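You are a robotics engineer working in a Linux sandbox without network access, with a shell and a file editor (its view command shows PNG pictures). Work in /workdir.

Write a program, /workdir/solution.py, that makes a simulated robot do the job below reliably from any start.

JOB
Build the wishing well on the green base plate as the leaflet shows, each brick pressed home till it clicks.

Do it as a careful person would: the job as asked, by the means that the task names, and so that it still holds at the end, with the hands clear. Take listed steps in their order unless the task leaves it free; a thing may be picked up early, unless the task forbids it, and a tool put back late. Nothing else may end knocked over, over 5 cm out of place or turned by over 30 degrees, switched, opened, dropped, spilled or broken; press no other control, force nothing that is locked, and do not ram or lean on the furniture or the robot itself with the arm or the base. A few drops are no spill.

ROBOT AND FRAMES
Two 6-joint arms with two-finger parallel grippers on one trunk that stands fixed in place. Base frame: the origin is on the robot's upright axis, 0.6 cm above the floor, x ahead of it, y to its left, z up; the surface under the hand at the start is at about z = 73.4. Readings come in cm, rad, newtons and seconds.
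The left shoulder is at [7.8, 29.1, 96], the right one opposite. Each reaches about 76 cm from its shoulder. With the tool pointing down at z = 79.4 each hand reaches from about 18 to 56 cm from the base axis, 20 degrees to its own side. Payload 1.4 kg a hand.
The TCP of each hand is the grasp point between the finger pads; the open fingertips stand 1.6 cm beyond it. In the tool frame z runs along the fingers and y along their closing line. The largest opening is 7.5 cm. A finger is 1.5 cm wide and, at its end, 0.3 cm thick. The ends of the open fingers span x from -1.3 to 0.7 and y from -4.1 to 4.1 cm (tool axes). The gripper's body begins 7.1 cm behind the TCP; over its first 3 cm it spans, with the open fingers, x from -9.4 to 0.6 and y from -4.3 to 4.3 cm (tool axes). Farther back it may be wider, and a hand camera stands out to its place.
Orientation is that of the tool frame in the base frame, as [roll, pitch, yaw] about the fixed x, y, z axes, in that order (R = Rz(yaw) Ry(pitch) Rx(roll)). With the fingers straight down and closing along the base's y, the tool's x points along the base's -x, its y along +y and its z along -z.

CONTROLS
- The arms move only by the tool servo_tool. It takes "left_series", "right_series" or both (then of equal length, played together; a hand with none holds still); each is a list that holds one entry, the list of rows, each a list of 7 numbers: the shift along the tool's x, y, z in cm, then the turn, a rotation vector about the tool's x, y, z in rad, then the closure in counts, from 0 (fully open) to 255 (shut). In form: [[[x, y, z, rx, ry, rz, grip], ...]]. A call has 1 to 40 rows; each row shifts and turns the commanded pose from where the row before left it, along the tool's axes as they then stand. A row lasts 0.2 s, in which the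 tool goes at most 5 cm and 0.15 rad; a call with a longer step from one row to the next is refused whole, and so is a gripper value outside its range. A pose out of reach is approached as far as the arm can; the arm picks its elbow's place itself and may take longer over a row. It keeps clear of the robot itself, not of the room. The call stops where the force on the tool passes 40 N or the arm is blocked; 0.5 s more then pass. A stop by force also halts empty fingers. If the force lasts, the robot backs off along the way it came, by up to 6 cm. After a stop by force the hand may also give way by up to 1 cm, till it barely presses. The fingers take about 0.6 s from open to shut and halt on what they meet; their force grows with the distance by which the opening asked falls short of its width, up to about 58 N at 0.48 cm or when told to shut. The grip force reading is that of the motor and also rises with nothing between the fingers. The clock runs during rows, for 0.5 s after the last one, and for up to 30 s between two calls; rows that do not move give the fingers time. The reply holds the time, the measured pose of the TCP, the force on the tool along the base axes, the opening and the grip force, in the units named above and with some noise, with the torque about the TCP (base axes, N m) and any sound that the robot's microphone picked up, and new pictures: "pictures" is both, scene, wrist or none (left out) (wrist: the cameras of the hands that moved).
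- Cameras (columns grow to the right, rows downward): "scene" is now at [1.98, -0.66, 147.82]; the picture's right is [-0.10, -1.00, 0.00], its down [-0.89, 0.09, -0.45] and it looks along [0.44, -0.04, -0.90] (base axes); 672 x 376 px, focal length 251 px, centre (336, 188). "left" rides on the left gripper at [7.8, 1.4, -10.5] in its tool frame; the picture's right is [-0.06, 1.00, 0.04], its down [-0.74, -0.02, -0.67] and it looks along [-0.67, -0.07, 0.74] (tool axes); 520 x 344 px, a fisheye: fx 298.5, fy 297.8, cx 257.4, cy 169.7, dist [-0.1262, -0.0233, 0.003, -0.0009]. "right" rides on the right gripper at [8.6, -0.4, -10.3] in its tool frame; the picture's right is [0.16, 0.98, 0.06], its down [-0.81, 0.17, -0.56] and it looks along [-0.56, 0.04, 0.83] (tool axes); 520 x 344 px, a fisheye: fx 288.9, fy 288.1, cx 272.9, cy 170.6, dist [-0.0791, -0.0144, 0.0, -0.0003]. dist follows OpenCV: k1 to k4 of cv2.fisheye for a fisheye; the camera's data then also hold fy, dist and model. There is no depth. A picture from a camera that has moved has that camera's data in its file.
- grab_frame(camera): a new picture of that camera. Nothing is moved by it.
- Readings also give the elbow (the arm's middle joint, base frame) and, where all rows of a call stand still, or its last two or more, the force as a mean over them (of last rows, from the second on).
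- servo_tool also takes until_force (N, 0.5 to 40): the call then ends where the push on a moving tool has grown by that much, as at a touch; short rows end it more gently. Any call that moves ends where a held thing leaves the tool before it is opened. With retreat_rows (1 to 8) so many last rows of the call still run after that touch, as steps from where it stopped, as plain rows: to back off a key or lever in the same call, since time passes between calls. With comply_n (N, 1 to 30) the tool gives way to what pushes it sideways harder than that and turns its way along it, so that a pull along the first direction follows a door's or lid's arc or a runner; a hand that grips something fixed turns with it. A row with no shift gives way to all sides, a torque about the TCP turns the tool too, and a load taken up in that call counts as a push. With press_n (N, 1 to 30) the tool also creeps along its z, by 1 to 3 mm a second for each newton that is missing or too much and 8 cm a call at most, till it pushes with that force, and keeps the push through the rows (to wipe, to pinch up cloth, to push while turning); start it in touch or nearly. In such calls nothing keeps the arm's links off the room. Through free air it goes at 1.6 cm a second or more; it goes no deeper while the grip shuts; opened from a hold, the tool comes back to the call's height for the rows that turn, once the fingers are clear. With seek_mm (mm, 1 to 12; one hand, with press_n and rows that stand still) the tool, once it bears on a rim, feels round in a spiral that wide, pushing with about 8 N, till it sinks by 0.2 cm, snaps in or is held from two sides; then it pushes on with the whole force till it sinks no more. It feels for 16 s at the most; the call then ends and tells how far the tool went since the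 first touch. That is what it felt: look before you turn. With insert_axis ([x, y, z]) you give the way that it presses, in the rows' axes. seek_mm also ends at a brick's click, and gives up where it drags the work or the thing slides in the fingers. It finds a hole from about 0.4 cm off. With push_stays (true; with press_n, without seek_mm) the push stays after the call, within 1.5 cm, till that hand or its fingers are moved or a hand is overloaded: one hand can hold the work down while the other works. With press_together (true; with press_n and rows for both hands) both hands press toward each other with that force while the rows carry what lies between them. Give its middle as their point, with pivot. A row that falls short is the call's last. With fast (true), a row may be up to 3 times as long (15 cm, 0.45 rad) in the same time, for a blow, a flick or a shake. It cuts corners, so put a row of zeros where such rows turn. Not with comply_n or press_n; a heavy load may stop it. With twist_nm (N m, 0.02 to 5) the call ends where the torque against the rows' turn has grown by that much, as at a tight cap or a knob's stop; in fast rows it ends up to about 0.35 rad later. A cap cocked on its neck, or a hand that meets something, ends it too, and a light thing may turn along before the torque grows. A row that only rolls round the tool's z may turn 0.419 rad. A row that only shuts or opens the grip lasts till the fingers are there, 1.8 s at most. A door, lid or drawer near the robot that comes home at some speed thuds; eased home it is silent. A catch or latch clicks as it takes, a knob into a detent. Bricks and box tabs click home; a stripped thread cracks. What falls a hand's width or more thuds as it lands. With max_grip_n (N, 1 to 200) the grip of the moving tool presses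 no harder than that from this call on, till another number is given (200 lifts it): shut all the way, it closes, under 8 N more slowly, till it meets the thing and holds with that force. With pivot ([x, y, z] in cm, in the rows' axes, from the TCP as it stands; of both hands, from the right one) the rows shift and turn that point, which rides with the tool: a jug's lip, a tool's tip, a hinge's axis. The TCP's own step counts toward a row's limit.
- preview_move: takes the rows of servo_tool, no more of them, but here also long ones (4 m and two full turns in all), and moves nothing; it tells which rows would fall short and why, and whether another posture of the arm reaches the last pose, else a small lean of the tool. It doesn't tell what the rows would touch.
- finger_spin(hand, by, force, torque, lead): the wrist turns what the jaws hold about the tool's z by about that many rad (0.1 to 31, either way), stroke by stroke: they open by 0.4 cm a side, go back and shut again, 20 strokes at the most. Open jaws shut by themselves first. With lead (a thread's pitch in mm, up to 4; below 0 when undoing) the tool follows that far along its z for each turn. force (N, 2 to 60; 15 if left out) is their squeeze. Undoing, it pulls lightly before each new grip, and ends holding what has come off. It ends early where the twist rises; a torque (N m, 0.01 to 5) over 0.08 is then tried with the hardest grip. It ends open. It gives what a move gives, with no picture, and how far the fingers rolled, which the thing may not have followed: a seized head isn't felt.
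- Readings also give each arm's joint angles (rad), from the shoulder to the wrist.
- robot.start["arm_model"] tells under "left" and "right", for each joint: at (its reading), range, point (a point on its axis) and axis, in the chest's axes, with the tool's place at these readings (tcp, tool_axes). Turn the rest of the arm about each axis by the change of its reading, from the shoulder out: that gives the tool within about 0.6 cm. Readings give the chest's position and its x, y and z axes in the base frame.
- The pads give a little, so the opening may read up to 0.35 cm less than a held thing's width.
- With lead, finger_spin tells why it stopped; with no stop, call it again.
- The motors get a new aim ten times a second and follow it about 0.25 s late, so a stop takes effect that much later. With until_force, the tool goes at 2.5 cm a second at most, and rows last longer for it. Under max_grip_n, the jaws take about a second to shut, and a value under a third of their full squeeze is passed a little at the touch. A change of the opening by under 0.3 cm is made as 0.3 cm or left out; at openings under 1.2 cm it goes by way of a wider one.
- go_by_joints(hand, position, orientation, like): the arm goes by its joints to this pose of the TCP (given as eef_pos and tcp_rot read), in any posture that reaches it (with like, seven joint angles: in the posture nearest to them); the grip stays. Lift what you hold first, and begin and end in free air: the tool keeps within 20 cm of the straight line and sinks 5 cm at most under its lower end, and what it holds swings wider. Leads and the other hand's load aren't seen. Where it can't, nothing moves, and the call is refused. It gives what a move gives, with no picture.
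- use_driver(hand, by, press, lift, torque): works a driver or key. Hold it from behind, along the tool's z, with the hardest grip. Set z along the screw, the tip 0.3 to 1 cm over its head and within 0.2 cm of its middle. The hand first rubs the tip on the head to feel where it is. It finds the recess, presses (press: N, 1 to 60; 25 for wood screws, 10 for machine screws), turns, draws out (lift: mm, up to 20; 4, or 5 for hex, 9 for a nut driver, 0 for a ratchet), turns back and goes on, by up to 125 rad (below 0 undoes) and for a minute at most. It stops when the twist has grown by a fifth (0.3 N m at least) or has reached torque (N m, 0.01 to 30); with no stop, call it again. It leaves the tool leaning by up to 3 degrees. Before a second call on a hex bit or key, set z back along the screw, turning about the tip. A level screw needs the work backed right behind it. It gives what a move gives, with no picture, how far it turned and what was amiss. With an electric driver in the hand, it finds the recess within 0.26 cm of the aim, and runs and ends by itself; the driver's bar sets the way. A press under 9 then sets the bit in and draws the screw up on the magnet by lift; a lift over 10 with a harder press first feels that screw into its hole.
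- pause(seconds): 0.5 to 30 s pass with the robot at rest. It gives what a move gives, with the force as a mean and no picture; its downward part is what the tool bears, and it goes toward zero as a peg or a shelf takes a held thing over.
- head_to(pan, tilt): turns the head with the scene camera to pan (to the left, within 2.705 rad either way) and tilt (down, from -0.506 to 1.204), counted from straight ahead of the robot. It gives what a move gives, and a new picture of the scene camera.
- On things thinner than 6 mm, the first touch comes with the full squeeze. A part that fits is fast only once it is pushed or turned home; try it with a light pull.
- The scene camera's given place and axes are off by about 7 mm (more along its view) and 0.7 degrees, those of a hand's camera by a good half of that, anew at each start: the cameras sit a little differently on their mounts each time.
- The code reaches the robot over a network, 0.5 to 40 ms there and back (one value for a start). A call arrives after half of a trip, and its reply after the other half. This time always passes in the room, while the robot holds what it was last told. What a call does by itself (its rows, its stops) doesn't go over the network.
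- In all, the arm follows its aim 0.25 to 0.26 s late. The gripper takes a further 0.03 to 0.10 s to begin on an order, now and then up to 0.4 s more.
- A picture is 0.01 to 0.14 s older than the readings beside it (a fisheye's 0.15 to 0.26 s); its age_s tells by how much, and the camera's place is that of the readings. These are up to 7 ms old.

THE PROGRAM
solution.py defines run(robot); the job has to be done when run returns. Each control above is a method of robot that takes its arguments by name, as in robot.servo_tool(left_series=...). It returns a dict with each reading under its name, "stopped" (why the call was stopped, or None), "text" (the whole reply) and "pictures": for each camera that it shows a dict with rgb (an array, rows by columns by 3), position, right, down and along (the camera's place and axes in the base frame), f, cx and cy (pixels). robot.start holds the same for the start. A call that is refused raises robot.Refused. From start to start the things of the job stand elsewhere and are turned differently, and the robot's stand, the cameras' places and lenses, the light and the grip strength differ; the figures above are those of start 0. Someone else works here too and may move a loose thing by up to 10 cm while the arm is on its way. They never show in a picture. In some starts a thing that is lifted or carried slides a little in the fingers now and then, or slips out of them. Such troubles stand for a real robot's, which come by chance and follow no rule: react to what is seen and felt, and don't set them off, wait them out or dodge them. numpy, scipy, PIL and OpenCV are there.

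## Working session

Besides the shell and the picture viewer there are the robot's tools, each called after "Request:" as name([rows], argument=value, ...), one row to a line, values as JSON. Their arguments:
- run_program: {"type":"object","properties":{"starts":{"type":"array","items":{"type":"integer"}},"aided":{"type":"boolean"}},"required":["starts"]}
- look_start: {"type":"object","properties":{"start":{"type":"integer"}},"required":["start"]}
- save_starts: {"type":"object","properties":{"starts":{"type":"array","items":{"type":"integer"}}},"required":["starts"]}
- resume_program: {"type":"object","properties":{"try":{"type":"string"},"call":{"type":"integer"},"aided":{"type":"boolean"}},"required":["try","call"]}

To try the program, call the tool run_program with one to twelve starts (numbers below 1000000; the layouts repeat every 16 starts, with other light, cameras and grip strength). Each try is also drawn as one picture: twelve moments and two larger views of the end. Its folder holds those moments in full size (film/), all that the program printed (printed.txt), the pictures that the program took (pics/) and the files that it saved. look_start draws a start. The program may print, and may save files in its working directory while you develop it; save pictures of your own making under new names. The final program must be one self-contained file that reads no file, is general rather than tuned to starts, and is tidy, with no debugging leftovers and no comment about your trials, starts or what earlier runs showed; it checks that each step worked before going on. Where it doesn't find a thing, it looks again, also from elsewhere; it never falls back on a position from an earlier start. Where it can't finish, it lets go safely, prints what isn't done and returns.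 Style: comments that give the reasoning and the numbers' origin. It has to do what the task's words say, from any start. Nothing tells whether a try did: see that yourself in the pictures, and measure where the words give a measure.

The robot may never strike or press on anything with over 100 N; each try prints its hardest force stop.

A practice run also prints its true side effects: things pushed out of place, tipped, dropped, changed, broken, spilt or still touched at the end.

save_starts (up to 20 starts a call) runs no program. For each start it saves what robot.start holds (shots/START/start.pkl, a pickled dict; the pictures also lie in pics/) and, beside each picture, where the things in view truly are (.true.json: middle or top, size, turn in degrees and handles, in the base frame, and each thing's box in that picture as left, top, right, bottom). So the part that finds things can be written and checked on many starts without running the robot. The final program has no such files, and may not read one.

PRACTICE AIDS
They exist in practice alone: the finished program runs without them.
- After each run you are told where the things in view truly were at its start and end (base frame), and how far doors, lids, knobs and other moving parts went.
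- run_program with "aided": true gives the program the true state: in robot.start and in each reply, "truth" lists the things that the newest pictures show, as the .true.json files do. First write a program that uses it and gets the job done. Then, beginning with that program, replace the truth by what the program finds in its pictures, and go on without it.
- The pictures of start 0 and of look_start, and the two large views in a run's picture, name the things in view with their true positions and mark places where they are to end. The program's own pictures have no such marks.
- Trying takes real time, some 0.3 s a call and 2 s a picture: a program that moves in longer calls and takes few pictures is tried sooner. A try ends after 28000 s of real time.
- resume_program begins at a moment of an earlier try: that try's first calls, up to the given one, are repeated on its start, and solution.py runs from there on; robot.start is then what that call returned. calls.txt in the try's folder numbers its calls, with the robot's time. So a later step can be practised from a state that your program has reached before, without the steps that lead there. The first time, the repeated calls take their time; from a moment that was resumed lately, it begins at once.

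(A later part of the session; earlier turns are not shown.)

```bash
cd /workdir && cat src/pa_choose.py src/p8_plan.py
```

```text
# --------------------------------------------------------------------------------------
# Which hand takes a brick, how, and by which way it gets to its seat
# --------------------------------------------------------------------------------------

# How high the fingertips hold a brick over its underside: the grey ones so that the fingers
# clear the tile, the flat ones as high as still gives a hold.
HOLD = {TILE: 0.3, BEAM: 0.15, SLOPE: 0.35, LONG: 0.95, GREY: 0.95}
USUAL_HOLD = 0.7
RELAY_HOLD = {TILE: 0.12, BEAM: 0.15, SLOPE: 0.15}  # a slope may be taken by its low edge
STEEPEST = 38  # degrees of tilt; beyond it the gripper's body or the camera meets the table
LOOSE = 4.2  # the opening that lets go of a brick: half a centimetre a side
RELAY_COST = 4.0  # of setting a brick down on the way, against the costs of awkward poses

# T is the tool's pose in the brick's frame. With a skew, the fingers come that much askew and
# turn the brick as they close, which gains reach.
Grasp = namedtuple("Grasp", "arm T tilt skew")
# The grasp, and either the seat on the base plate or a pose in the tray to set the brick down at.
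Move = namedtuple("Move", "cost brick grasp seat spot")
NO_MOVE = Move(np.inf, None, None, None, None)


def tip_corners(T):
    return apply(T, [[FINGER_FRONT, 0, TIP_Z], [FINGER_BACK, 0, TIP_Z]])


def grasp_pose(kind, yaw, tilt, hold):
    """The pads' middle comes over the brick's middle (a slope's lies toward its high end)."""
    middle = -0.4 * np.cos(yaw) ** 2 * (kind is SLOPE), 0, 0
    T = pose(rot_z(yaw) @ rot_y(-tilt * DEG) @ DOWN, middle) @ shift(0.2, 0, 0.5 - TIP_Z)
    return raised(T, hold - tip_corners(T)[:, 2].min())


@cache
def grasps(arms, kind, to_seat):
    """The ways to hold an upright brick. For a relay it may be held less well than to seat it."""
    count = 16 if kind.form == "round" else 2 if kind.period > 2 else 4
    tilts, skews, hold = range(-10, 30, 5), [0], HOLD.get(kind, USUAL_HOLD)
    if not to_seat:
        tilts, hold = (-25, -10, 0, 10, 20, 25, 30), RELAY_HOLD.get(kind, USUAL_HOLD)
        skews = [0] if kind.form == "round" else [0, -12, 12, -24, 24]
        count = 4 if kind is SLOPE else count
    return [Grasp(arm, grasp_pose(kind, turn * 2 * np.pi / count, tilt, hold), tilt, skew)
            for arm, turn, tilt, skew in product(arms, range(count), tilts, skews)]


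def righting_grasps(arms, brick):
    """The ways to hold a toppled brick, so that tilting the hand turns it toward upright."""
    kind = brick.kind
    count = 16 if kind.form == "round" else 2 if kind.long else 4
    for turn, tilt in product(range(count), range(-175, 180, 5)):
        R = rot_z(turn * 2 * np.pi / count) @ rot_y(-tilt * DEG) @ DOWN
        T = brick.pose @ pose(R, 0.4 * kind.height * UP) @ shift(0.2, 0, 0.5 - TIP_Z)
        if T[2, 2] < -0.7 and abs(T[2, 1]) < 0.5:
            T = raised(T, max(brick.bottom + 0.15 - tip_corners(T)[:, 2].min(), 0))
            yield from (Grasp(arm, inv(brick.pose) @ T, tilt, 0) for arm in arms)


def leaning(kind, grasp):
    """How a brick leans as it is set down with this grasp; it falls the rest of the way."""
    excess = grasp.tilt - np.clip(grasp.tilt, -STEEPEST, STEEPEST)
    return resting(kind, rot(grasp.T[:3, 1] * excess * DEG), np.zeros(3), 0)


def approach(brick, grasp):
    """The tool's pose for taking the brick."""
    return brick.pose @ pose(rot_z(grasp.skew * DEG)) @ grasp.T


class Planner:
    """Rates poses of the hands; a cost of 1 is a slight awkwardness."""

    def __init__(self, site):
        self.site, self.body = site, Obstacles(ROBOT_BOXES)
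        self.balls = {arm: hand_balls(arm, LOOSE) for arm in site.arms}
        # The tool's poses at which something went wrong. Each is entered before it is tried,
        # and taken out again if all goes well.
        self.failures = []

    def forgive_seats(self):
        """What went wrong in seating one brick says nothing about the next one."""
        self.failures = [T for T in self.failures if not self.site.on_plate(T[:3, 3])]

    def cost(self, arm, T, obstacles, bound=np.inf, strain=1):
        spare = min(arm.leeway(T), arm.leeway(raised(T, 4)))
        if spare < 0:
            return np.inf
        *_, lean, roll = angles = arm.angles(T)
        cost = strain * (max(0.4 - spare, 0) / 0.22) ** 2 + lean ** 2 + 0.15 * roll ** 2
        cost += sum(3 for other in self.failures if np.abs(other - T).max(0) @ [2, 2, 2, 0.2] < 2)
        if cost >= bound:
            return np.inf
        balls = self.balls[arm]
        lowest = (apply(T, balls[:, :3])[:, 2] - balls[:, 3])[balls[:, 3] > 0].min()
        gap = min(obstacles.gap(T, balls), lowest - self.site.plate[2, 3])
        if gap < -0.15:
            return np.inf
        # The robot may stop a gripper that, going by the readings, comes within 1.2 cm of its body.
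        gap = min(gap, self.body.gap(tool_pose(arm.side, angles), balls[1:]) - 1.2)
        # More room than is needed still counts a little: the tray's rim is known only to 1 cm.
        return cost + (max(0.7 - gap, 0) / 0.35) ** 2 + max(2 - gap, 0) / 3

    def pick_cost(self, brick, grasp, obstacles, bound=np.inf):
        T = approach(brick, grasp)
        ideal = 10 if brick.kind.height > 1 else 0  # at 10 degrees a push puts no load on the wrist
        slant = abs(grasp.tilt - ideal) / 16  # large on a toppled brick, yet room must still count
        cost = slant * min(slant, 4) + (grasp.skew / 10) ** 2 + (T[2, 1] / 0.15) ** 2
        return np.inf if cost >= bound else cost + self.cost(grasp.arm, T, obstacles, bound - cost)

    def endings(self, kind, seats):
        """(cost, grasp, seat) for each grasp with which a seat can be filled, the best first.

        The fingers stay over the base plate, so no loose brick is in their way."""
        obstacles, found = self.site.obstacles(*self.site.stock), []
        turns = [pose(rot_z(turn)) for turn in np.arange(0, 6.2, kind.period)]
        seats = [seat @ turn for seat in seats for turn in turns]
        for grasp in grasps(self.site.arms, kind, True):
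            # An arm near the end of its range presses askew and drags the base plate.
            costs = [self.cost(grasp.arm, self.site.plate @ seat @ grasp.T, obstacles, strain=2)
                     for seat in seats]
            if min(costs) < np.inf:
                found.append((min(costs), grasp, seats[np.argmin(costs)]))
        return ranked(found)

    def direct(self, brick, endings, obstacles, bound=np.inf):
        """The best way straight to a seat, if it costs less than the bound."""
        move = NO_MOVE
        for cost, grasp, seat in endings:
            if cost < bound:
                cost += self.pick_cost(brick, grasp, obstacles, bound - cost)
            if cost < bound:
                move, bound = Move(cost, brick, grasp, seat, None), cost
        return move

    def set_downs(self, kind, arm, T, obstacles):
        """(cost, the brick's pose) for free places to set down a brick, held with the tool at T."""
        tray, balls = self.site.tray, brick_balls(kind)
        hx, hy = tray.half
        rows, columns = np.arange(3.5 - hx - tray.strip, hx - 3, 2), np.arange(4 - hy, hy - 3, 3)
        for x, y in product(rows, columns):
            spot = apply(tray.frame, [x, y, 0])
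            spot[2] = tray.ground(spot)
            if (norm(spot - arm_base(arm.side)) > 65
                    or obstacles.gap(pose(p=spot), np.zeros((1, 4))) < 3):
                continue
            for roll in np.linspace(-1.6, 1.6, 9):
                B = pose(rot_z(bearing(arm, spot) + roll - yaw_of(T[:3, :3] @ DOWN)), spot)
                cost = self.cost(arm, B @ T, obstacles)
                if cost < np.inf:
                    room = min(obstacles.gap(B, balls), tray.from_edge(apply(B, kind.hull)) - 0.5)
                    if room > 1:
                        yield cost + 3 * max(2.2 - room, 0) ** 2, B

    def picks(self, arms, brick, obstacles, bound=np.inf):
        """(cost, grasp) for the ways to take a brick up at all, the best first."""
        toppled = tilt_of(brick.pose) > 20 * DEG
        ways = righting_grasps(arms, brick) if toppled else grasps(arms, brick.kind, False)
        found = [(self.pick_cost(brick, grasp, obstacles, bound), grasp) for grasp in ways]
        return ranked(entry for entry in found if entry[0] < bound)

    def relay(self, arms, brick, endings, bound):
        """The best way by a free spot, from which a hand can take the brick to its seat."""
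        move, obstacles = NO_MOVE, self.site.obstacles(brick)
        for first, grasp in self.picks(arms, brick, obstacles, bound - RELAY_COST)[:2]:
            lean = leaning(brick.kind, grasp)
            spots = self.set_downs(brick.kind, grasp.arm, lean @ grasp.T, obstacles)
            ways = [(RELAY_COST + first + second + norm(B[:3, 3] - brick.middle) / 40, B)
                    for second, B in spots]
            for cost, B in ranked(ways):
                onward = self.direct(Brick(brick.kind, B), endings, obstacles, bound - cost).cost
                # If no spot leads straight on, the brick goes to where both hands get at it.
                cost += min(onward, 30 + abs(B[1, 3]) / 5)
                if cost < bound:
                    move, bound = Move(cost, brick, grasp, None, B @ lean), cost
        return move

    def choose(self, bricks, seats, arm=None):
        """The best next move for any of these bricks of one kind (and for this arm)."""
        endings = self.endings(bricks[0].kind, seats)
        if not endings:
            raise Trouble("no hand gets at the seat")
        arms = (arm,) if arm else self.site.arms
        own = [ending for ending in endings if ending[1].arm in arms]
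        move = cheapest(self.direct(brick, own, self.site.obstacles(brick)) for brick in bricks)
        for brick in bricks:
            if move.cost > RELAY_COST + endings[0][0] + 1:
                move = cheapest([move, self.relay(arms, brick, endings, move.cost)])
        return move

    def touch(self, point, obstacles):
        """The arm, if any, and its tool's pose for putting the fingertips on a point. Turned
        sideways and reaching out, the hand gets about 8 cm farther than in a grasp."""
        touches = [(np.inf, None, None)]
        for arm, roll, pitch in product(self.site.arms, (0, -1, 1, -1.6, 1.6), range(0, 55, 5)):
            R = rot_z(bearing(arm, point)) @ rot_y(-pitch * DEG) @ rot_z(roll) @ DOWN
            T = pose(R, point) @ shift(0, 0, -TIP_Z)
            touches.append((self.cost(arm, T, obstacles) + (pitch / 25) ** 2, arm, T))
        return cheapest(touches)[1:]

    def rake(self, brick):
        """For a brick too far off or too hemmed in to be grasped: the arm, the tool's pose with
        the fingertips on top of it, and the way to draw it."""
        obstacles, balls = self.site.obstacles(brick), brick_balls(brick.kind, brick.pose)
        tray, top = self.site.tray, np.r_[brick.middle[:2], balls[:, 2].max()]
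        ways = [(np.inf, None)]
        arm, T = self.touch(top, obstacles)
        for heading in np.arange(12) * 30 * DEG if arm else ():
            for length in range(2, 13, 2):
                way = rot_z(heading) @ [length, 0, 0]
                crowd = max(0.8 - obstacles.gap(shift(*way), balls), 0)
                if crowd > 1 or tray.inset(top + way) < min(tray.inset(top), -5):
                    break
                drawn = Brick(brick.kind, shift(*way) @ brick.pose)
                picks = self.picks((arm,), drawn, obstacles, 8)
                onward = picks[0][0] if picks else norm(top + way - arm_base(arm.side)) / 2
                ways.append((onward + length / 4 + 2 * crowd, way))
        way = cheapest(ways)[1]
        if way is None:
            self.site.stock.remove(brick)  # a new look may show it better
            raise Trouble(f"no hand gets at the {brick.kind.name}")
        return arm, T, way

    def eased_by(self, way, kind, seats):
        """Whether the seats are out of reach, or much less awkward with the base plate shifted."""
        site, costs = self.site, []
        for site.plate in (shift(*way) @ site.plate, site.plate):
            endings = self.endings(kind, seats)
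            costs.append(endings[0][0] if endings else np.inf)
        return costs[0] + 2 <= costs[1]

    def face_plate(self):
        """The bare plate has no front. This chooses the one that suits the arms better."""
        site, totals = self.site, []
        plates = [site.plate, site.plate @ pose(rot_z(np.pi / 2))]
        for site.plate in plates:
            totals.append(0)
            for _, kind, seat in LEAFLET:
                if kind in (LONG, GREY, BEAM, SLOPE):
                    endings = self.endings(kind, [seat])
                    costs = [min((cost + ((grasp.tilt - 10) / 16) ** 2 for cost, grasp, _ in endings
                                  if grasp.arm is arm), default=100) for arm in site.arms]
                    totals[-1] += min(costs) + min(max(costs), min(costs) + RELAY_COST)
                site.well.append((kind, seat, len(site.well)))
            del site.well[1:]
        site.plate = plates[np.argmin(totals)]
        log("facing", np.round(totals))


# --------------------------------------------------------------------------------------
# Room for the hand, and the choice of a grasp
# --------------------------------------------------------------------------------------

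class Obstacles:
    """Boxes (pose of the middle, half sizes, whether it is a cylinder) to keep clear of."""

    def __init__(self, boxes):
        self.inverse = np.array([inv(T)[:3] for T, _, _ in boxes])
        self.half = np.array([half for _, half, _ in boxes], float)[:, :, None]
        self.round = np.array([is_round for _, _, is_round in boxes])

    def gaps(self, T, balls):
        """For each box, its distance from the nearest of some balls (x, y, z, radius) at T."""
        local = self.inverse[:, :, :3] @ apply(T, balls[:, :3]).T + self.inverse[:, :, 3:]
        local[self.round, 0] = np.hypot(local[self.round, 0], local[self.round, 1])
        local[self.round, 1] = 0
        beyond = np.abs(local) - self.half
        distance = np.linalg.norm(beyond.clip(0), axis=1) + beyond.max(1).clip(max=0)
        return (distance - balls[:, 3]).min(1)

    def gap(self, T, balls):
        return self.gaps(T, balls).min()


def brick_boxes(kind, T):
    """A brick's body and the block of its studs, which on a round one reach the rim."""
    is_round, (hx, hy) = kind.form == "round", kind.half
    inset = 0 if is_round else PITCH / 2 - STUD_R
    return [(T @ shift(0, 0, kind.height / 2), (hx, hy, kind.height / 2), is_round),
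            (T @ shift(0, 0, kind.top / 2), (hx - inset, hy - inset, kind.top / 2), is_round)]


def brick_balls(kind, T=np.eye(4)):
    """Points all round a brick."""
    (hx, hy), count = kind.half, 7 if kind.long else 3
    points = list(product(np.linspace(-hx, hx, count), (-hy, 0, hy), (0, kind.height)))
    return np.c_[apply(T, points), np.zeros(len(points))]


# The robot's own cross beam, its wider lower part, and the shoulders that it carries.
ROBOT_BOXES = [(shift(0, 0, 69), (14.7, 41, 20), False), (shift(0, 0, 63), (18.5, 41, 20), False),
               *((pose(p=arm_base(side)), (6, 6, 7), True) for side in (1, -1))]


def tray_boxes(tray):
    """The tray's rim, and the leaflet, whose foot is 3 cm behind it and which leans back."""
    hx, hy = tray.half
    leaflet = tray.frame @ shift(hx + 3, 0, -TRAY_FLOOR) @ pose(rot_y(30 * DEG))
    return ([(tray.frame @ shift(way * hx, 0, 0), (0.35, hy, TRAY_RIM), False) for way in (-1, 1)]
            + [(tray.frame @ shift(0, way * hy, 0), (hx, 0.35, TRAY_RIM), False) for way in (-1, 1)]
            + [(leaflet @ shift(10, 0, 15), (10, hy, 15), False)])


def hand_balls(arm, opening, load=None):
    """The hand as points on the fingers' outer faces and backs and on its load, and as balls
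    (with a margin) for the camera, which comes first, and the gripper's body."""
    balls = [(*arm.mount[:3, 3], 3.2), (-4.4, 0, -12, 4.5)]
    balls += [(x, y, -7.6, 1.95) for x in (-8.2, -5.6, -3, -0.4) for y in (-4.5, -1.5, 1.5, 4.5)]
    for up in (0, 0.45, 0.9, 1.4, 2, 3, 4.2, 5.5):
        out = opening / 2 + max(thickness + growth * up for thickness, growth in FINGER_TAPERS)
        across = np.linspace(FINGER_BACK - FINGER_SLANT * up, FINGER_FRONT, 3)
        points = [(x, out) for x in across] + [(across[0], opening / 2)] * (up > 1)
        balls += [(x, way * y, TIP_Z - up, 0) for x, y in points for way in (-1, 1)]
    return np.concatenate([balls, brick_balls(load.kind, load.pose)]) if load else np.array(balls)
```

```bash
cd /workdir && cat src/p9_site.py src/p4_kinematics.py
```

```text
# --------------------------------------------------------------------------------------
# The building site: what stands where, and the ways between
# --------------------------------------------------------------------------------------

TABLE_Z = 73.4  # the task's rough figure; the true height is found in the hands' pictures
BIAS_SPREAD = np.array([1.3, 1.6, 2.2, 2.7, 1.5, 2.2]) * DEG  # makes "2 to 6 degrees" in all


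class Site:
    """Knows the arms, the base plate with what is built on it, and the loose bricks."""

    def __init__(self, robot):
        self.robot = robot
        self.arms = Arm(robot, "left", 1), Arm(robot, "right", -1)
        self.working = list(self.arms)  # the arms that are not parked
        self.plate = self.tray = None
        self.well = [(BASE, np.eye(4), 0)]  # as parts, in the base plate's frame
        self.stock = []
        self.astray = None  # the kind of a brick that may lie on any face, and on the plate too
        self.lost = False  # the base plate was not where it was expected
        self.vouched = False  # its pose has been confirmed since the last brick went on

    def well_boxes(self):
        return [box for kind, T, _ in moved(self.plate, self.well) for box in brick_boxes(kind, T)]

    def obstacles(self, *without):
        boxes = ROBOT_BOXES + (tray_boxes(self.tray) + self.well_boxes() if self.tray else [])
        for brick in self.stock:
            if brick not in without:
                boxes += brick_boxes(brick.kind, brick.pose)
        return Obstacles(boxes)

    def fly(self, arm, goal):
        """Goes up, over all that is in the way, and straight down to the goal."""
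        start, obstacles = arm.pose, self.obstacles()
        balls = hand_balls(arm, max(arm.gap, arm.opening), arm.load)
        ends = posture(arm.side, start), posture(arm.side, goal)
        count = int(max(norm((goal - start)[:2, 3]) / 2.2, np.abs(ends[1] - ends[0]).max() / 0.1))
        path = [tool_pose(arm.side, q) for q in np.linspace(*ends, count + 2)]
        heights = np.linspace(start[2, 3], goal[2, 3], len(path))
        if arm.load:  # a brick is carried no higher than need be
            heights[:] = heights.min()
        for i, T in enumerate(path):
            while (heights[i] < TABLE_Z + 30
                   and obstacles.gap(raised(T, heights[i] - T[2, 3]), balls) < 1.6):
                heights[i] += 0.5
        heights = ndimage.maximum_filter1d(heights, 5)  # the lagging arm cuts corners
        path = [raised(T, height - T[2, 3]) for T, height in zip(path, heights)]
        arm.move(*path, goal, pace=3.2)

    def park(self, arm):
        """Takes the hand out to its side, clear of the table and of the scene camera's view."""
        outward = rot_z(1.3 * arm.side)
        self.fly(arm, pose(outward @ DOWN, arm_base(arm.side) + outward @ [22, 0, -1]))
        self.working.remove(arm)

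    def travel(self, arm, goal):
        """Only one arm is over the table at a time, so the two cannot meet."""
        for other in self.working[:]:
            if other is not arm:
                self.park(other)
        self.working = [arm]
        self.fly(arm, goal)

    def gaze(self, arm, point, distance, yaw=None, tilt=0):
        """Takes a picture with the point that far off and above the fingers in the picture,
        or from the nearest such pose that the arm can take."""
        ahead = bearing(arm, point)
        roll = 0 if yaw is None else wrap(yaw - ahead)
        obstacles, balls = self.obstacles(), hand_balls(arm, WIDEST, arm.load)
        choices = product(range(-20, 50, 5), (0, 4, 8, 13, 20), (1, 0.7, 0.4, 0), (0, -0.4, 0.4))
        for lean, further, share, aside in sorted(choices, key=lambda c: (
                abs(c[0] - tilt) / 15) ** 2 + (c[1] / 5) ** 2 + 5 * (1 - c[2]) + 2 * abs(c[3])):
            ray = arm.lens.rays(arm.lens.centre * (1 + aside, 0.55))
            T = (pose(rot_z(ahead + roll * share) @ rot_y(-lean * DEG) @ DOWN, point)
                 @ shift(*-apply(arm.mount, ray * (distance + further))))
            if (arm.leeway(T) > 0.1 and tool_tip(T)[2] > point[2] + 6
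                    and obstacles.gap(T, balls) > 2):
                self.travel(arm, T)
                return arm.look()
        raise Trouble("there is no place to look from")

    def nearest_arm(self, point):
        return min(self.arms, key=lambda arm: norm(point - arm_base(arm.side)))

    def overlook(self):
        """Finds the base plate and the tray with the scene camera."""
        for arm in self.working[:]:
            self.park(arm)
        frame = shift(45, 0, TABLE_Z + TRAY_FLOOR) if self.plate is None else self.plate
        for pan, tilt in ((0, 1.05), (-0.5, 0.95), (0.5, 0.95)):
            picture = self.robot.head_to(pan=pan, tilt=tilt)["pictures"]["scene"]
            view = View(picture, Lens(picture), camera_pose(picture))
            match, plate = green_square(view, frame)
            if match > 0.45:
                self.plate = plate
                return view
        raise Trouble("the green base plate is nowhere to be seen")

    def see_well(self, view, held=(), lean=0.015):
        """Measures the base plate's pose, with all that is built on it, in a hand's picture.

        Also returns how sure that is: about 1 if it is right, and seldom over 0.8 if not."""
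        green, hiding = green_mask(view), view.hand + list(held)

        def fits(start):
            """Rows of studs also match when they are one off, and the green outline may be
            hardly in view. So each gives a first guess, and both have a say in the result."""
            guess = inv(view.camera) @ start
            prior = near_to(guess, [1, 1, 0.7, lean, lean, 0.1])
            by_outline = view.fit_outline(alone(BASE), guess, green, prior,
                                          hiding + moved(guess, self.well[1:]))
            for T in (by_outline, view.search(self.well, guess, 2, hiding)[1]):
                T, gain = view.fit(self.well, T, prior, hiding, steps=(2,))
                sure = (view.search(self.well, T, 0, hiding)[0] + 0.4 * view.outline_share(
                    alone(BASE), T, green, hiding + moved(T, self.well[1:])))
                yield gain * sure, sure, T, prior

        found = list(fits(levelled(self.plate)))
        if best(found)[1] < 0.92:  # the plate is loose, and may have been moved
            square = green_square(view, levelled(self.plate))[1]
            found += [*fits(square), *fits(pose(self.plate[:3, :3], square[:3, 3]))]
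        _, sure, T, _ = best(found)
        if sure < 0.92:  # a hard press can make it slide by just about a row
            for x, y in ((1, 0), (-1, 0), (0, 1), (0, -1)):
                found += fits(levelled(view.camera @ T) @ grid(x, y, 0))
        _, sure, T, prior = best(found)
        return view.camera @ view.fit(self.well, T, prior, hiding, steps=(1,))[0], sure

    def track(self, view, held):
        """Follows the loose base plate in a picture from close by."""
        plate, sure = self.see_well(view, held)
        jump = norm((plate - self.plate)[:2, 3])
        log("   well sure %.2f jump %.1f" % (sure, jump)) if sure < 0.8 or jump > 0.8 else None
        if sure < (0.9 if jump > 0.8 else 0.55 if self.vouched else 0.7 + 0.25 * jump):
            self.lost = True
            raise Trouble("the base plate is not where it was")
        self.plate, self.vouched = plate, True

    def relocate(self, arm):
        """Looks for the base plate from so far off that all of it is in view."""
        held = moved(inv(arm.mount) @ arm.load.pose, alone(arm.load.kind)) if arm.load else ()
        sights = []
        for across, tilt in ((0, 0), (10, -15), (-10, 15)):
            view = self.gaze(arm, self.plate[:3, 3] + (0, across, 0), 33, tilt=tilt)
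            sights.append(self.see_well(view, held)[::-1])
            log("   relocate %.2f" % sights[-1][0], (sights[-1][1] - self.plate)[:3, 3])
            if sights[-1][0] > 0.88:
                break
        sure, plate = best(sights)
        if sure > 0.65:
            self.plate, self.lost, self.vouched = levelled(plate), False, True

    def get_bearings(self):
        """Finds each joint's bias, and the base plate's pose, from pictures of the level plate.

        The postures differ widely, so that each joint shows in them."""
        scene = self.overlook()
        self.tray, sights = Tray(scene, self.plate), []
        for arm in sorted(self.arms, key=lambda arm: -norm(self.plate[:3, 3] - arm_base(arm.side))):
            arm.gap, mounts = 5.1, []
            for roll, tilt, distance in ((0, -15, 33), (1.2, 0, 22), (0, 30, 26), (-1.2, 0, 22)):
                middle = self.plate[:3, 3]
                view = self.gaze(arm, middle, distance, bearing(arm, middle) + roll, tilt)
                mounts.append(offset(arm.stated_mount, arm.find_mount(view)))
                log(" mount", arm.name, fmt(mounts[-1]))
                sights.append((arm, arm.q, inv(view.camera) @ self.see_well(view, lean=0.07)[0]))
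            arm.mount = arm.stated_mount @ nudge(np.median(mounts, axis=0))
        eye = scene.camera[:3, 3]
        sight_line = (self.plate[:3, 3] - eye) / norm(self.plate[:3, 3] - eye)

        def errors(x):
            plate, bias = pose(rot_z(x[3]), x[:3]), dict(zip(self.arms, x[4:].reshape(2, 6)))
            misfits = [offset(plate, tool_pose(arm.side, q + bias[arm]) @ arm.mount @ seen)
                       / [0.12, 0.12, 0.15, 0.006, 0.006, 0.005] for arm, q, seen in sights]
            return np.r_[np.ravel(misfits), (x[4:].reshape(2, 6) / BIAS_SPREAD).ravel(),
                         np.cross(x[:3] - eye, sight_line) / 1.2]

        fit = least_squares(errors, np.r_[self.plate[:3, 3], yaw_of(self.plate), np.zeros(12)],
                            x_scale="jac", loss="soft_l1")
        fit = least_squares(errors, fit.x, x_scale="jac", loss="cauchy", f_scale=2)
        log("bearings", fit.x[:4], np.degrees(fit.x[4:]).round(1), "cost", fit.cost, "worst", np.abs(fit.fun).max())
        log(fit.fun[:48].reshape(8, 6).T.round(1))
        if np.sum(np.abs(fit.fun[:6 * len(sights)]).reshape(-1, 6).max(1) > 7) > 1:
            raise Trouble("the pictures of the base plate disagree")
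        for arm, bias in zip(self.arms, fit.x[4:].reshape(2, 6)):
            arm.bias = bias
        # The tray is measured anew, at the true height and with the plate as its landmark.
        seen_at = eye + sight_line * (fit.x[2] - eye[2]) / sight_line[2]
        scene.camera = shift(*fit.x[:3] - seen_at) @ scene.camera
        self.plate = pose(rot_z(fit.x[3]), fit.x[:3])
        self.tray = Tray(scene, self.plate)

    def on_plate(self, point):
        return np.abs(apply(inv(self.plate), point)[:2]).max() < 7

    def bricks_about(self, view, wanted):
        """The bricks that may be lying at the wanted places of the tray and the table."""
        view = view.narrowed(moved(inv(view.camera) @ self.plate, self.well[1:]))
        spots, found = list(busy_spots(view, self.tray)), []
        narrow = self.astray and focused(view, self.astray)
        spots += [brick.middle for brick in self.stock
                  if all(norm((brick.middle - spot)[:2]) > 1.5 for spot in spots)]
        for point in spots:
            if wanted(point) and not self.on_plate(point):
                ground = self.tray.ground(point)
                found += filter(None, (brick_at(view, kinds, point, ground) for kinds in SHAPES))
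                found += strays_at(narrow, self.astray, point, ground) if narrow else []
        # The table's edge is not known for sure, but beyond it lie the floor's patterns.
        return [brick for brick in found
                if brick.match > 0.55 or self.tray.from_edge(brick.middle) > -1]

    def strays_on_plate(self, view, wanted, known):
        """The same for the base plate. There a brick counts by what the well leaves unexplained.

        Before bricks of its own colour it shows few edges, which a known one is let off."""
        obstacles = Obstacles(self.well_boxes())
        spots = [apply(T, [x, y, kind.top + 1]) for kind, T, _ in self.well
                 for x, y in product(*(np.arange(PITCH - h, h, 2 * PITCH) for h in kind.half))]
        spots = [spot for spot in spots if wanted(apply(self.plate, spot))
                 and obstacles.gap(self.plate, np.array([[*spot, 0]])) > -0.3]
        if not (self.astray and spots and view.shows(BASE, inv(view.camera) @ self.plate) > 0.4):
            return
        plate, sure = self.see_well(view)
        if sure < 0.65:
            return
        T = inv(view.camera) @ plate
        bare, narrow = view.compare(self.well, T, view.hand, 1)[0], focused(view, self.astray)
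        for brick in known + [brick for point in apply(plate, spots)
                              for brick in strays_at(narrow, self.astray, point, point[2] - 1)]:
            parts = self.well + moved(inv(plate) @ brick.pose, alone(brick.kind))
            gain = view.compare(parts, T, view.hand, 1)[0] - bare
            score = gain * brick.match ** 2
            log("    on plate", apply(inv(plate), brick.middle), "tilt %.0f m %.2f" % (tilt_of(brick.pose) / DEG, brick.match), round(gain), round(score), round(brick.score), brick in known) if _VERB else 0
            if score > 0.25 * brick.score and (gain / 2 if brick in known else score) > CLEAR_SCORE:
                yield Brick(brick.kind, brick.pose, brick.match, score)

    def scan(self, view, around=None):
        """Brings the list of loose bricks up to date with a picture, or its part round a point."""
        def wanted(point):
            ray = point - view.camera[:3, 3]
            return (norm(ray) < 40 and self.tray.inset(point) > -20
                    and apply(inv(self.tray.frame), point)[0] < self.tray.half[0] + 2
                    and (-ray[2] > 0.5 * norm(ray) if around is None else norm(point - around) < 9))

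        on_ground, on_plate = [], []
        for old in self.stock[:]:
            T = inv(view.camera) @ old.pose
            if wanted(old.middle) and norm(T[:3, 3]) < 27 and view.shows(old.kind, T) > 0.9:
                self.stock.remove(old)  # in plain view, it has to be seen again or it is gone
                (on_plate if self.on_plate(old.middle) else on_ground).extend(seen_again(view, old))
        found = winners([*self.bricks_about(view, wanted), *on_ground,
                         *self.strays_on_plate(view, wanted, on_plate)])
        for old in self.stock[:]:
            rivals = [new for new in found if new.overlaps(old)]
            if any(new.kind is old.kind or new.score > old.score for new in rivals):
                self.stock.remove(old)
            else:
                found = [new for new in found if new not in rivals]
        self.stock += found
        self.dbg = found

    def sweep(self, points, distance, turn=0.0, enough=lambda: False):
        """Looks at points with the nearer hand, turned by that much against the tray."""
        for point in points:
            if enough():
                return
            arm = self.nearest_arm(point)
            arm.gap = WIDEST
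            self.scan(self.gaze(arm, point, distance, yaw_of(self.tray.frame) + turn, -10))
            log(" sweep", np.round(point), len(self.stock), [(b.middle.round(), round(b.match, 2), round(tilt_of(b.pose) / DEG)) for b in self.dbg if b.kind is self.astray])


# --------------------------------------------------------------------------------------
# The arms' geometry (from arm_model)
# --------------------------------------------------------------------------------------

# A posture is six angles: the base's turn, the upper arm's lean, the elbow's bend, and the
# wrist's pitch, sideways lean and roll.
UPPER_ARM, FOREARM, SHOULDER_OUT, WRIST_LINK = 26.4, 25.224, 2.0, 7.4
WRIST_TO_TCP = np.array([4.4, 0.0, 16.63])
# The elbow is kept from stretching out, where it might fold to its other side.
LOWEST = np.array([-2.5, -1.5, 0.24, -1.28, -1.5, -2.05])
HIGHEST = np.array([2.5, 2.0, 2.8, 1.77, 1.5, 2.05])


def arm_base(side):
    return np.array([6.0, 30.0 * side, 96.0])


def arm_points(side, q):
    """Shoulder, elbow, forearm's end and wrist in the base frame."""
    leans = np.cumsum(q[1:4])
    lengths = np.array([UPPER_ARM, FOREARM, WRIST_LINK])
    out = SHOULDER_OUT + np.r_[0, np.cumsum(lengths * np.sin(leans))]
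    up = np.r_[0, np.cumsum(lengths * np.cos(leans))]
    return arm_base(side) + np.c_[out * np.cos(q[0]), out * np.sin(q[0]), up]


def tool_pose(side, q):
    R = rot_z(q[0]) @ rot_y(q[1] + q[2] + q[3] - np.pi) @ rot_x(q[4]) @ rot_z(q[5]) @ DOWN
    return pose(R, arm_points(side, q)[3] + R @ WRIST_TO_TCP)


def posture(side, T):
    """The inverse of tool_pose. Out of reach, the elbow's bend is 0."""
    wrist = T[:3, 3] - T[:3, :3] @ WRIST_TO_TCP - arm_base(side)
    turn = np.arctan2(wrist[1], wrist[0])
    M = rot_z(-turn) @ T[:3, :3] @ DOWN
    pitch = np.arctan2(M[0, 2], M[2, 2])
    out = np.hypot(wrist[0], wrist[1]) - SHOULDER_OUT + WRIST_LINK * np.sin(pitch)
    up = wrist[2] + WRIST_LINK * np.cos(pitch)
    stretch = (out ** 2 + up ** 2 - UPPER_ARM ** 2 - FOREARM ** 2) / (2 * UPPER_ARM * FOREARM)
    bend = np.arccos(min(1, max(-1, stretch)))
    lean = np.arctan2(out, up) - np.arctan2(FOREARM * np.sin(bend),
                                            UPPER_ARM + FOREARM * np.cos(bend))
    return np.array([turn, lean, bend, pitch + np.pi - lean - bend,
                     -np.arcsin(M[1, 2]), np.arctan2(M[1, 0], M[1, 1])])


def leeway(q):
    """How far the posture is from the nearest end of a joint's range."""
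    return min((q - LOWEST).min(), (HIGHEST - q).min())


def jacobian(side, q):
    """The TCP's shift and turn (base axes) for each joint's turn."""
    T = tool_pose(side, q)
    steps = np.array([offset(T, tool_pose(side, q + d * 1e-4)) / 1e-4 for d in np.eye(6)]).T
    return np.r_[T[:3, :3] @ steps[:3], T[:3, :3] @ steps[3:]]
```

```bash
cd /workdir && grep -nE "jump|relocate|TROUBLE|draw|raked|STEP" runs/040_start225/exp.txt | cut -c1-170 | head -60; cat show.sh; cat mkexp.py
```

```text
24: 35 STEP 2 blue tile t=131 cost 6.5 [ 51.4  -28.77  75.03]
47: 84 STEP 3 grey 2x6 brick t=202 cost 2.0 [ 40.36 -47.1   76.08]
80:182 STEP 3 grey 2x6 brick t=322 cost 6.9 [57.61 14.66 75.77]
89:207 STEP 3 grey 2x6 brick t=362 cost 2.0 [44.13  2.42 75.91]
114:286 STEP 4 grey 2x2 brick t=469 cost 2.0 [49.31 -4.59 76.06]
136:338 STEP 4 grey 2x2 brick t=522 cost 2.1 [ 46.81 -48.12  76.05]
161:392 STEP 5 white round brick t=590 cost 1.4 [40.28 12.04 75.72]
183:441 STEP 5 white round brick t=646 cost 3.2 [47.84 10.96 76.32]
205:492 STEP 6 pink round brick t=703 cost 0.6 [ 57.79 -25.82  75.93]
227:542 STEP 6 pink round brick t=756 cost 6.5 [58.31 -0.62 75.39]
236:568 STEP 6 pink round brick t=786 cost 0.4 [48.16 -3.64 76.17]
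254:604 STEP 7 brown 2x6 plate t=826 cost 0.5 [ 37.86 -31.23  75.2 ]
272:638 STEP 8 purple 2x2 brick t=868 cost 5.2 [50.55 19.13 76.36]
281:663 STEP 8 purple 2x2 brick t=907 cost 0.4 [44.27  2.49 75.86]
305:710 STEP 8 purple slope t=971 cost 1.0 [31.08 -4.92 75.15]
327:761 STEP 8 purple slope t=1026 cost 1.4 [ 28.24 -29.29  75.35]
373:852 TROUBLE the purple slope does not find its studs
375:872   raked [-1.53 -0.47  0.  ] [ 0.03  0.06 -0.02] [-0.55 -0.3   0.08]
376:875    relocate 1.02 [ 0.23 -0.05 -0.06]
377:884   raked [-1.54 -0.44  0.  ] [-0.09  0.01 -0.35] [-0.69 -0.24  0.06]
378:887    relocate 1.00 [ 0.01  0.09 -0.02]
379:887 STEP 8 purple slope t=1158 cost 1.4 [ 38.92 -33.36  76.08]
400:932 STEP 9 purple slope t=1207 cost 5.4 [50.33 26.9  75.41]
409:958 STEP 9 purple slope t=1249 cost 0.6 [42.49  5.7  75.86]
427:996 STEP 9 purple slope t=1305 cost 5.4 [32.76 26.03 75.48]
436:1022 STEP 9 purple slope t=1346 cost 0.7 [42.5   5.74 75.93]
458:1078 STEP 10 yellow round brick t=1419 cost 0.6 [33.72  9.78 75.89]
#!/bin/bash
# show.sh run from to
grep -v "mount\|^ \[\|heard" /workdir/runs/$1/exp.txt | awk -v a=$2 -v b=$3 '$1>=a && $1<=b' | sed 's/ hand \[.*\] m/ m/; s/  */ /g; s/\[ /[/' | cut -c1-${4:-130}
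# python mkexp.py RUN N EXPFILE [srcdir]: state after call N (by replay), then exp(B) runs
import sys,pickle,base64,os,glob,io
run,N,expf=sys.argv[1],int(sys.argv[2]),sys.argv[3]; srcdir=sys.argv[4] if len(sys.argv)>4 else 'tmp/src_030'
cache='tmp/state_%s_%d.bin'%(run,N)
if not os.path.exists(cache):
    import numpy as np, cv2
    f=open('runs/'+run+'/log.pkl','rb'); L={}
    while True:
        try: e=pickle.load(f); L[e[0]]=e
        except EOFError: break
    f=open('runs/'+run+'/snaps.pkl','rb'); S={}
    while True:
        try: k,b=pickle.load(f); S[k]=b
        except EOFError: break
    k=max(x for x in S if x<N)
    code=''.join(open(p).read() for p in sorted(glob.glob(srcdir+'/p[1-9a-z]_*.py')))+open(srcdir+'/rec.py').read()
    os.makedirs('tmp/rp',exist_ok=True); os.chdir('tmp/rp')
    G={'__name__':'sol'}; exec(code,G)
    class Stop(BaseException): pass
    class Fake:
        start=L[0][3]; n=k
        class Refused(Exception): pass
        def __getattr__(s,name):
            def call(**kw):
                Fake.n+=1
                if Fake.n>N: raise Stop
                _,nm,k0,o=L[Fake.n]; assert nm==name
                for key in kw:
                    if 'series' in key:
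                        a,b=np.array(kw[key]),np.array(k0[key]); assert a.shape==b.shape and np.abs(a-b).max()<0.02,(Fake.n,a,b)
                o=dict(o); o['pictures']={c:{**p,'rgb':cv2.imdecode(p['rgb'],1)} for c,p in o['pictures'].items()}
                return o
            return call
    Fake.start={**L[0][3],'pictures':{}}
    G['_R']=R=G['_Rec'](Fake()); R.n=k
    B=G['_U'](io.BytesIO(S[k])).load(); G['_S']=B.site
    po=G['Builder'].put_on
    def put_on(self,move): self.mv=move; return po(self,move)
    G['Builder'].put_on=put_on
    try: B.advance()
    except Stop: pass
    b=io.BytesIO(); G['_P'](b).dump(B); os.chdir('../..'); open(cache,'wb').write(b.getvalue())
os.system('sh mk.sh')
open('solution.py','a').write('\n_RESUME=(%d,%r); _LIMIT=%d\n'%(N,base64.b64encode(open(cache,'rb').read()),N+300)+open(expf).read()+'\nBuilder.build=exp\n')
```

```bash
cd /workdir && grep -nE "TROUBLE|STEP|PITCHED|press|grasp|check" runs/040_start217/exp.txt | cut -c1-190 | tail -50
```

```text
42: 78    check [ 0.0 -0.0  0.0| 0.0  0.0 -0.1] rawz 0.1 m0.92 ['click']
43: 78 STEP 3 grey 2x6 brick t=204 cost 2.2 [ 47.25 -38.87  75.59]
45: 80   grasp right 10 0 cost 2.2 seat
61:115    press 23 [] [-1.7  0.3 -2.8]
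62:121    check [-0.1 -0.2  3.0|-0.4  0.0 -0.0] rawz 3.2 m0.52 []
63:130    press 36 [] [ -6.5  -0.7 -10. ]
64:135    check [ 0.0 -0.1  2.7|-0.3  3.3  0.0] rawz 2.8 m0.50 []
65:142    press 36 [] [ -6.7  -1.9 -12.2]
66:147    check [-0.1  0.0  0.6| 1.8 -0.3  0.0] rawz 0.9 m0.55 []
67:154    press 36 [] [-5.9 -0.7 -9.3]
68:159    check [ 0.2 -0.1  0.6|-0.2  0.3  0.2] rawz 0.9 m0.57 []
70:165    press 25 ['click'] [-2.6  0.1 -3.3]
71:170    check [-0.0 -0.0  0.0| 0.1 -0.1  0.1] rawz 0.4 m0.54 ['click']
72:170 STEP 3 grey 2x6 brick t=314 cost 4.0 [55.51 16.03 75.44]
74:174   grasp left 25 0 cost 4.0 seat
90:205    press 23 [] [-3.8  4.1 -7.2]
91:211    check [ 0.1  0.0  3.6|-0.4 -0.0 -0.1] rawz 3.8 m0.62 []
92:211    PITCHED 6
94:223 TROUBLE the left arm stopped (stopped in row 10 (left hand): the arm was blocked (hand on something outside); the commanded pose is now the measured one)
95:226    check [-0.1  0.1  2.4|-0.3  2.6 -0.1] rawz 1.9 m0.46 []
96:226    PITCHED 10
98:232 TROUBLE the left arm stopped (stopped in row 10 (left hand): the arm was blocked (hand on something outside); the commanded pose is now the measured one)
99:235    check [ 0.1 -0.0  1.8|-0.1  2.1 -0.2] rawz 1.6 m0.55 []
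100:235    PITCHED 10
102:241 TROUBLE the left arm stopped (stopped in row 11 (left hand): the arm was blocked (hand on something outside); the commanded pose is now the measured one)
103:244    check [ 0.1  0.0  1.5|-0.5  2.4 -0.1] rawz 1.4 m0.54 []
104:244    PITCHED 10
106:250 TROUBLE the left arm stopped (stopped in row 11 (left hand): the arm was blocked (hand on something outside); the commanded pose is now the measured one)
107:253    check [ 0.1  0.0  1.5|-0.4  2.3 -0.0] rawz 1.7 m0.52 []
108:253    PITCHED 10
110:261 TROUBLE the left arm stopped (stopped in row 12 (left hand): the arm was blocked (hand on something outside); the commanded pose is now the measured one)
112:263 TROUBLE the left arm stopped (out of reach)
113:267    check [ 0.1  0.1  1.5|-0.5  2.3 -0.1] rawz 1.8 m0.54 []
114:267    PITCHED 6
116:275 TROUBLE the left arm stopped (stopped in row 11 (left hand): the arm was blocked (hand on something outside); the commanded pose is now the measured one)
117:277    check [-0.1  0.2  1.8|-0.1  2.1 -0.0] rawz 1.5 m0.55 []
119:284 TROUBLE the left arm stopped (stopped in row 12 (left hand): the arm was blocked (hand on something outside); the commanded pose is now the measured one)
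120:287    check [ 0.0 -0.0  1.8|-0.4  1.9 -0.1] rawz 1.4 m0.54 []
121:287    PITCHED 8
123:295 TROUBLE the left arm stopped (stopped in row 12 (left hand): the arm was blocked (hand on something outside); the commanded pose is now the measured one)
124:298    check [-0.2  0.1  1.8|-0.4  2.3 -0.1] rawz 1.8 m0.56 []
125:298    PITCHED 10
127:307 TROUBLE the left arm stopped (stopped in row 12 (left hand): the arm was blocked (hand on something outside); the commanded pose is now the measured one)
128:310    check [-0.1  0.0  1.8|-0.3  2.3 -0.0] rawz 1.6 m0.54 []
129:310    PITCHED 10
131:319 TROUBLE the left arm stopped (stopped in row 13 (left hand): the arm was blocked (hand on something outside); the commanded pose is now the measured one)
133:321 TROUBLE the left arm stopped (out of reach)
134:325    check [ 0.1  0.1  1.5|-0.4  2.3 -0.2] rawz 1.7 m0.56 []
135:325    PITCHED 8
137:332 TROUBLE the left arm stopped (stopped in row 12 (left hand): the arm was blocked (hand on something outside); the commanded pose is now the measured one)
```

```bash
cd /workdir && cat tmp/jumps.py; cat src/rec.py; sed -n 327,400p runs/040_start225/exp.txt | sed 's/ hand \[.*\] m/ m/; s/  */ /g' | cut -c1-140
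```

```text
exec(open('src/dev.py').read()); exec(open('final.py').read())
rows=[]
for run in sorted(sum((glob.glob('runs/0%d_*'%k) for k in (28,29,30,34)),[])):
    L={e[0]:e for e in load(run,False)}; S=states(run); ns=sorted(S)
    lines=open(run+'/exp.txt').read().split('\n'); prev=None
    for l in lines:
        if ' check ' in l:
            n=int(l.split()[0])
            if n==ns[-1]: continue
            st=S[n]; o=L[n][3]; h=st['arm']
            if o[h+'_opening']>1: continue
            m=ns[ns.index(n)-1]
            d=(S[ns[ns.index(n)+1]]['plate']-st['plate'])[:2,3]
            s=1 if h=='left' else -1; q=posture(s,tool(o,h))+st['bias']; T=tool_pose(s,q)
            F=np.array([L[k][3][h+'_contact_force'] for k in range(m,n)]); k=F[:,2].argmax()
            rows.append((run[5:],n,len(st['well']),np.degrees(np.arcsin(T[2,0])),norm(d),rot_z(-q[0])[:2,:2]@d,rot_z(-q[0])@F[k],q))
pickle.dump(rows,open('tmp/jumps.pkl','wb'))
print(len(rows))
for r in sorted(rows,key=lambda r:-r[4])[:14]: print(r[0],r[1],r[2],'tilt %.0f jump %.1f'%r[3:5],r[5],r[6],r[7][2:])
t=np.array([r[3] for r in rows]); j=np.array([r[4] for r in rows]); f=np.array([r[6][2] for r in rows])
for a in range(-25,30,5):
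    s=(abs(t-a)<2.5)&(f>28)
    if s.any(): print(a,s.sum(),'median %.2f'%np.median(j[s]),'>1cm',(j[s]>1).sum())

# ---- development recorder (not part of the final program) ----
import pickle as _pk, time as _tm, traceback as _tb
np.set_printoptions(precision=2,suppress=True,linewidth=200)
_LOG=open('exp.txt','w'); _R=None
def log(*a): print('%3d'%(_R.n if _R else 0),*a,file=_LOG,flush=True)
def fmt(d): return '[%4.1f %4.1f %4.1f|%4.1f %4.1f %4.1f]'%(*d[:3]*10,*np.degrees(d[3:]))
class _Rec:
    def __init__(s, robot):
        s._r=robot; s.start=robot.start; s.Refused=robot.Refused; s.n=0; s.last=robot.start
        s.f=open('log.pkl','wb'); s.put('start',{},robot.start)
    def put(s,name,k,o):
        o=dict(o); o['pictures']={c:{**p,'rgb':cv2.imencode('.png',np.asarray(p['rgb']))[1]} for c,p in (o.get('pictures') or {}).items()}
        _pk.dump((s.n,name,k,o),s.f); s.f.flush()
    def __getattr__(s,name):
        fn=getattr(s._r,name)
        def call(**k):
            o=fn(**k); s.n+=1; s.put(name,k,o); s.last=o
            x=[l for l in o['text'].split('\n') if l and not l.startswith(('left_','right_','chest','head','time_s','left joints','right joints','stops so'))]
            if x or o['stopped']: log('      !',o['stopped'] or '',' | '.join(x)[:300])
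            return o
        return call
_ST=open('state.pkl','wb')
_look=Arm.look
def _look2(self):
    v=_look(self); S=globals().get('_S')
    if S: _pk.dump(dict(n=_R.n,arm=self.name,bias=self.bias,mount=self.mount,plate=S.plate,tray=S.tray and (S.tray.frame,S.tray.half),well=[(k.name,T) for k,T,_ in S.well],stock=[(b.kind.name,b.pose) for b in S.stock],load=self.load and (self.load.kind.name,self.load.pose)),_ST); _ST.flush()
    return v
Arm.look=_look2
_init=Site.__init__
def _init2(self,robot): globals()['_S']=self; _init(self,robot)
Site.__init__=_init2
import io as _io, base64 as _b64
_KINDS={k.name:k for k in globals().values() if isinstance(k,Kind)}
class _P(_pk.Pickler):
    def persistent_id(s,o):
        if isinstance(o,Kind): return ('kind',o.name)
        if isinstance(o,_Rec): return ('robot',0)
        if isinstance(o,type) and globals().get(o.__name__) is o and o.__module__==__name__: return ('type',o.__name__)
        if isinstance(o,Lens): return ('lens',_pk.dumps({**o.__dict__,'tables':{}}))
class _U(_pk.Unpickler):
    def persistent_load(s,p):
        if p[0]=='lens':
            l=Lens.__new__(Lens); l.__dict__=_pk.loads(p[1]); return l
        return _KINDS[p[1]] if p[0]=='kind' else _R if p[0]=='robot' else globals()[p[1]]
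_SN=open('snaps.pkl','wb')
_adv=Builder.advance
def _adv2(self):
    b=_io.BytesIO(); _P(b).dump(self); _pk.dump((_R.n,b.getvalue()),_SN); _SN.flush()
    if _R.n>_LIMIT: raise SystemExit
    return _adv(self)
Builder.advance=_adv2
_VERB=0; _RESUME=None; _LIMIT=1400; _DONE=set()
_run=run
def run(robot):
    global _R,_S
    _R=_Rec(robot); t=_tm.time()
    with suppress(SystemExit):
      if _RESUME:
        _R.n=_RESUME[0]; B=_U(_io.BytesIO(_b64.b64decode(_RESUME[1]))).load(); _S=B.site
        Site.get_bearings=Builder.take_stock=lambda self: None
        B.build()
      else: _run(_R)
    log('END sim %.0f s cpu %.0f s real %.0f s'%(_R.last['time_s'],_tm.process_time(),_tm.time()-t))
761 STEP 8 purple slope t=1026 cost 1.4 [ 28.24 -29.29 75.35]
763 hover [('purple slope', 0.8, 1, array([ 0.2, -0.2, 0.2]))]
763 grasp right 10 0 cost 1.1 seat
765 refine [-0.4 -0.2 -0.2| 0.1 0.2 -0.2] 0.81
769 down 0.40 F 0.4 False
770 refine [-0.4 0.2 0.6| 0.4 -0.5 0.4] 0.63
773 shut [-0.3 -0.0 0.7|-0.0 -0.0 -0.0] 3.07
775 load [ 0.2 0.1 -0.7| 0.1 0.8 0.0] m0.44
777 miss [ 5.7 -2.9 43.8| 0.6 -0.8 -0.5] m0.36
779 miss [ 3.4 -0.9 26.1|-0.8 1.2 -0.8] m0.42
785 miss [ 2.6 -0.4 4.3| 0.3 -0.8 1.2] m0.36
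785 rests [ 2.8 -0.4 4.2]
789 slide 0 1.7 [-6. 0.6 -1.4]
791 miss [ 1.0 0.7 3.6| 0.4 -1.1 2.1] m0.39
791 rests [0.4 0.6 4.2]
794 slide 0 1.2 [ 0.3 -2.7 0.2]
796 miss [ 1.8 0.4 3.9|-0.5 -2.0 1.1] m0.35
796 rests [1.5 0.4 4.2]
800 slide 0 1.7 [-4.3 -1.3 0.2]
802 miss [ 1.8 0.5 3.9|-0.3 0.5 1.0] m0.27
802 rests [1.6 0.4 4.2]
807 slide 1 2.3 [ 0.7 -3.5 -0.1]
809 miss [ 2.0 0.5 4.0| 0.4 -0.6 0.9] m0.28
809 rests [1.8 0.5 4.2]
813 slide 2 1.7 [-5.6 1.4 0.1]
815 miss [ 2.1 0.7 3.7| 0.1 0.5 1.2] m0.28
815 rests [1.7 0.7 4.2]
817 miss [ 2.0 0.7 4.1|-0.2 2.8 1.1] m0.28
820 miss [ 2.4 0.7 3.6|-0.2 -2.1 1.2] m0.30
820 rests [1.9 0.7 4.2]
823 slide 0 1.2 [-4.5 -2.4 -0.1]
825 miss [ 2.2 0.7 3.3|-1.1 1.3 1.2] m0.27
825 rests [1.4 0.6 4.2]
829 slide 1 1.7 [ 0.1 -2.9 -0.1]
831 miss [ 2.2 0.6 2.9|-0.4 0.4 0.6] m0.28
831 rests [1.1 0.5 4.2]
836 slide 2 2.3 [-7.6 -0.5 -0.4]
838 miss [ 1.7 0.4 2.9|-0.6 1.8 0.4] m0.28
838 rests [0.6 0.3 4.2]
840 miss [ 1.5 0.5 3.1|-0.6 4.1 0.7] m0.25
843 miss [ 1.7 0.5 3.2| 0.4 -2.2 0.4] m0.32
843 rests [0.8 0.4 4.2]
846 slide 0 1.2 [-2.7 -1.8 -1.2]
848 miss [ 1.8 0.7 2.9|-0.2 -0.5 1.0] m0.35
848 rests [0.7 0.6 4.2]
852 slide 1 1.7 [ 0.1 -3.7 -0.2]
852 TROUBLE the purple slope does not find its studs
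860 set down [ 1.0 -1.0 -0.1|-0.1 -0.3 0.1]
872 raked [-1.53 -0.47 0. ] [ 0.03 0.06 -0.02] [-0.55 -0.3 0.08]
875 relocate 1.02 [ 0.23 -0.05 -0.06]
884 raked [-1.54 -0.44 0. ] [-0.09 0.01 -0.35] [-0.69 -0.24 0.06]
887 relocate 1.00 [ 0.01 0.09 -0.02]
887 STEP 8 purple slope t=1158 cost 1.4 [ 38.92 -33.36 76.08]
889 hover [('purple slope', 0.82, 1, array([-0. , 0.1, -0.1]))]
889 grasp right 25 0 cost 1.4 seat
891 refine [ 0.2 -0.2 0.0|-0.2 0.1 -0.1] 0.76
896 down 0.53 F 0.6 False
897 refine [-0.3 0.6 0.7| 0.4 0.1 -0.0] 0.65
900 shut [ 1.6 -0.0 0.5|-0.0 0.3 0.0] 3.07
902 load [ 0.1 0.1 0.2| 0.2 0.9 0.1] m0.71
904 miss [ 0.7 -1.3 40.1| 0.2 0.4 -0.0] m0.54
906 miss [ 2.9 0.1 27.1| 0.1 0.4 -0.1] m0.56
912 miss [ 4.3 0.7 4.2| 0.3 0.2 0.1] m0.36
912 rests [4.4 0.7 4.2]
917 slide 0 2.3 [-5.7 -0.3 -0.9]
919 miss [ 0.3 -1.1 4.3| 0.0 0.7 -0.3] m0.34
919 rests [ 0.4 -1.1 4.2]
923 slide 0 1.7 [-1.5 3.3 -1. ]
925 miss [ 0.3 -0.1 3.2|-0.2 0.4 -0.4] m0.42
925 rests [ 0.2 -0.1 3.3]
927 ! heard: click
927 press 16 ['click'] [-1.9 -0.6 -6. ]
932 check [ 0.1 -0.4 0.9|-0.9 -1.3 -0.6] rawz 0.3 m0.56 ['click']
932 STEP 9 purple slope t=1207 cost 5.4 [50.33 26.9 75.41]
```

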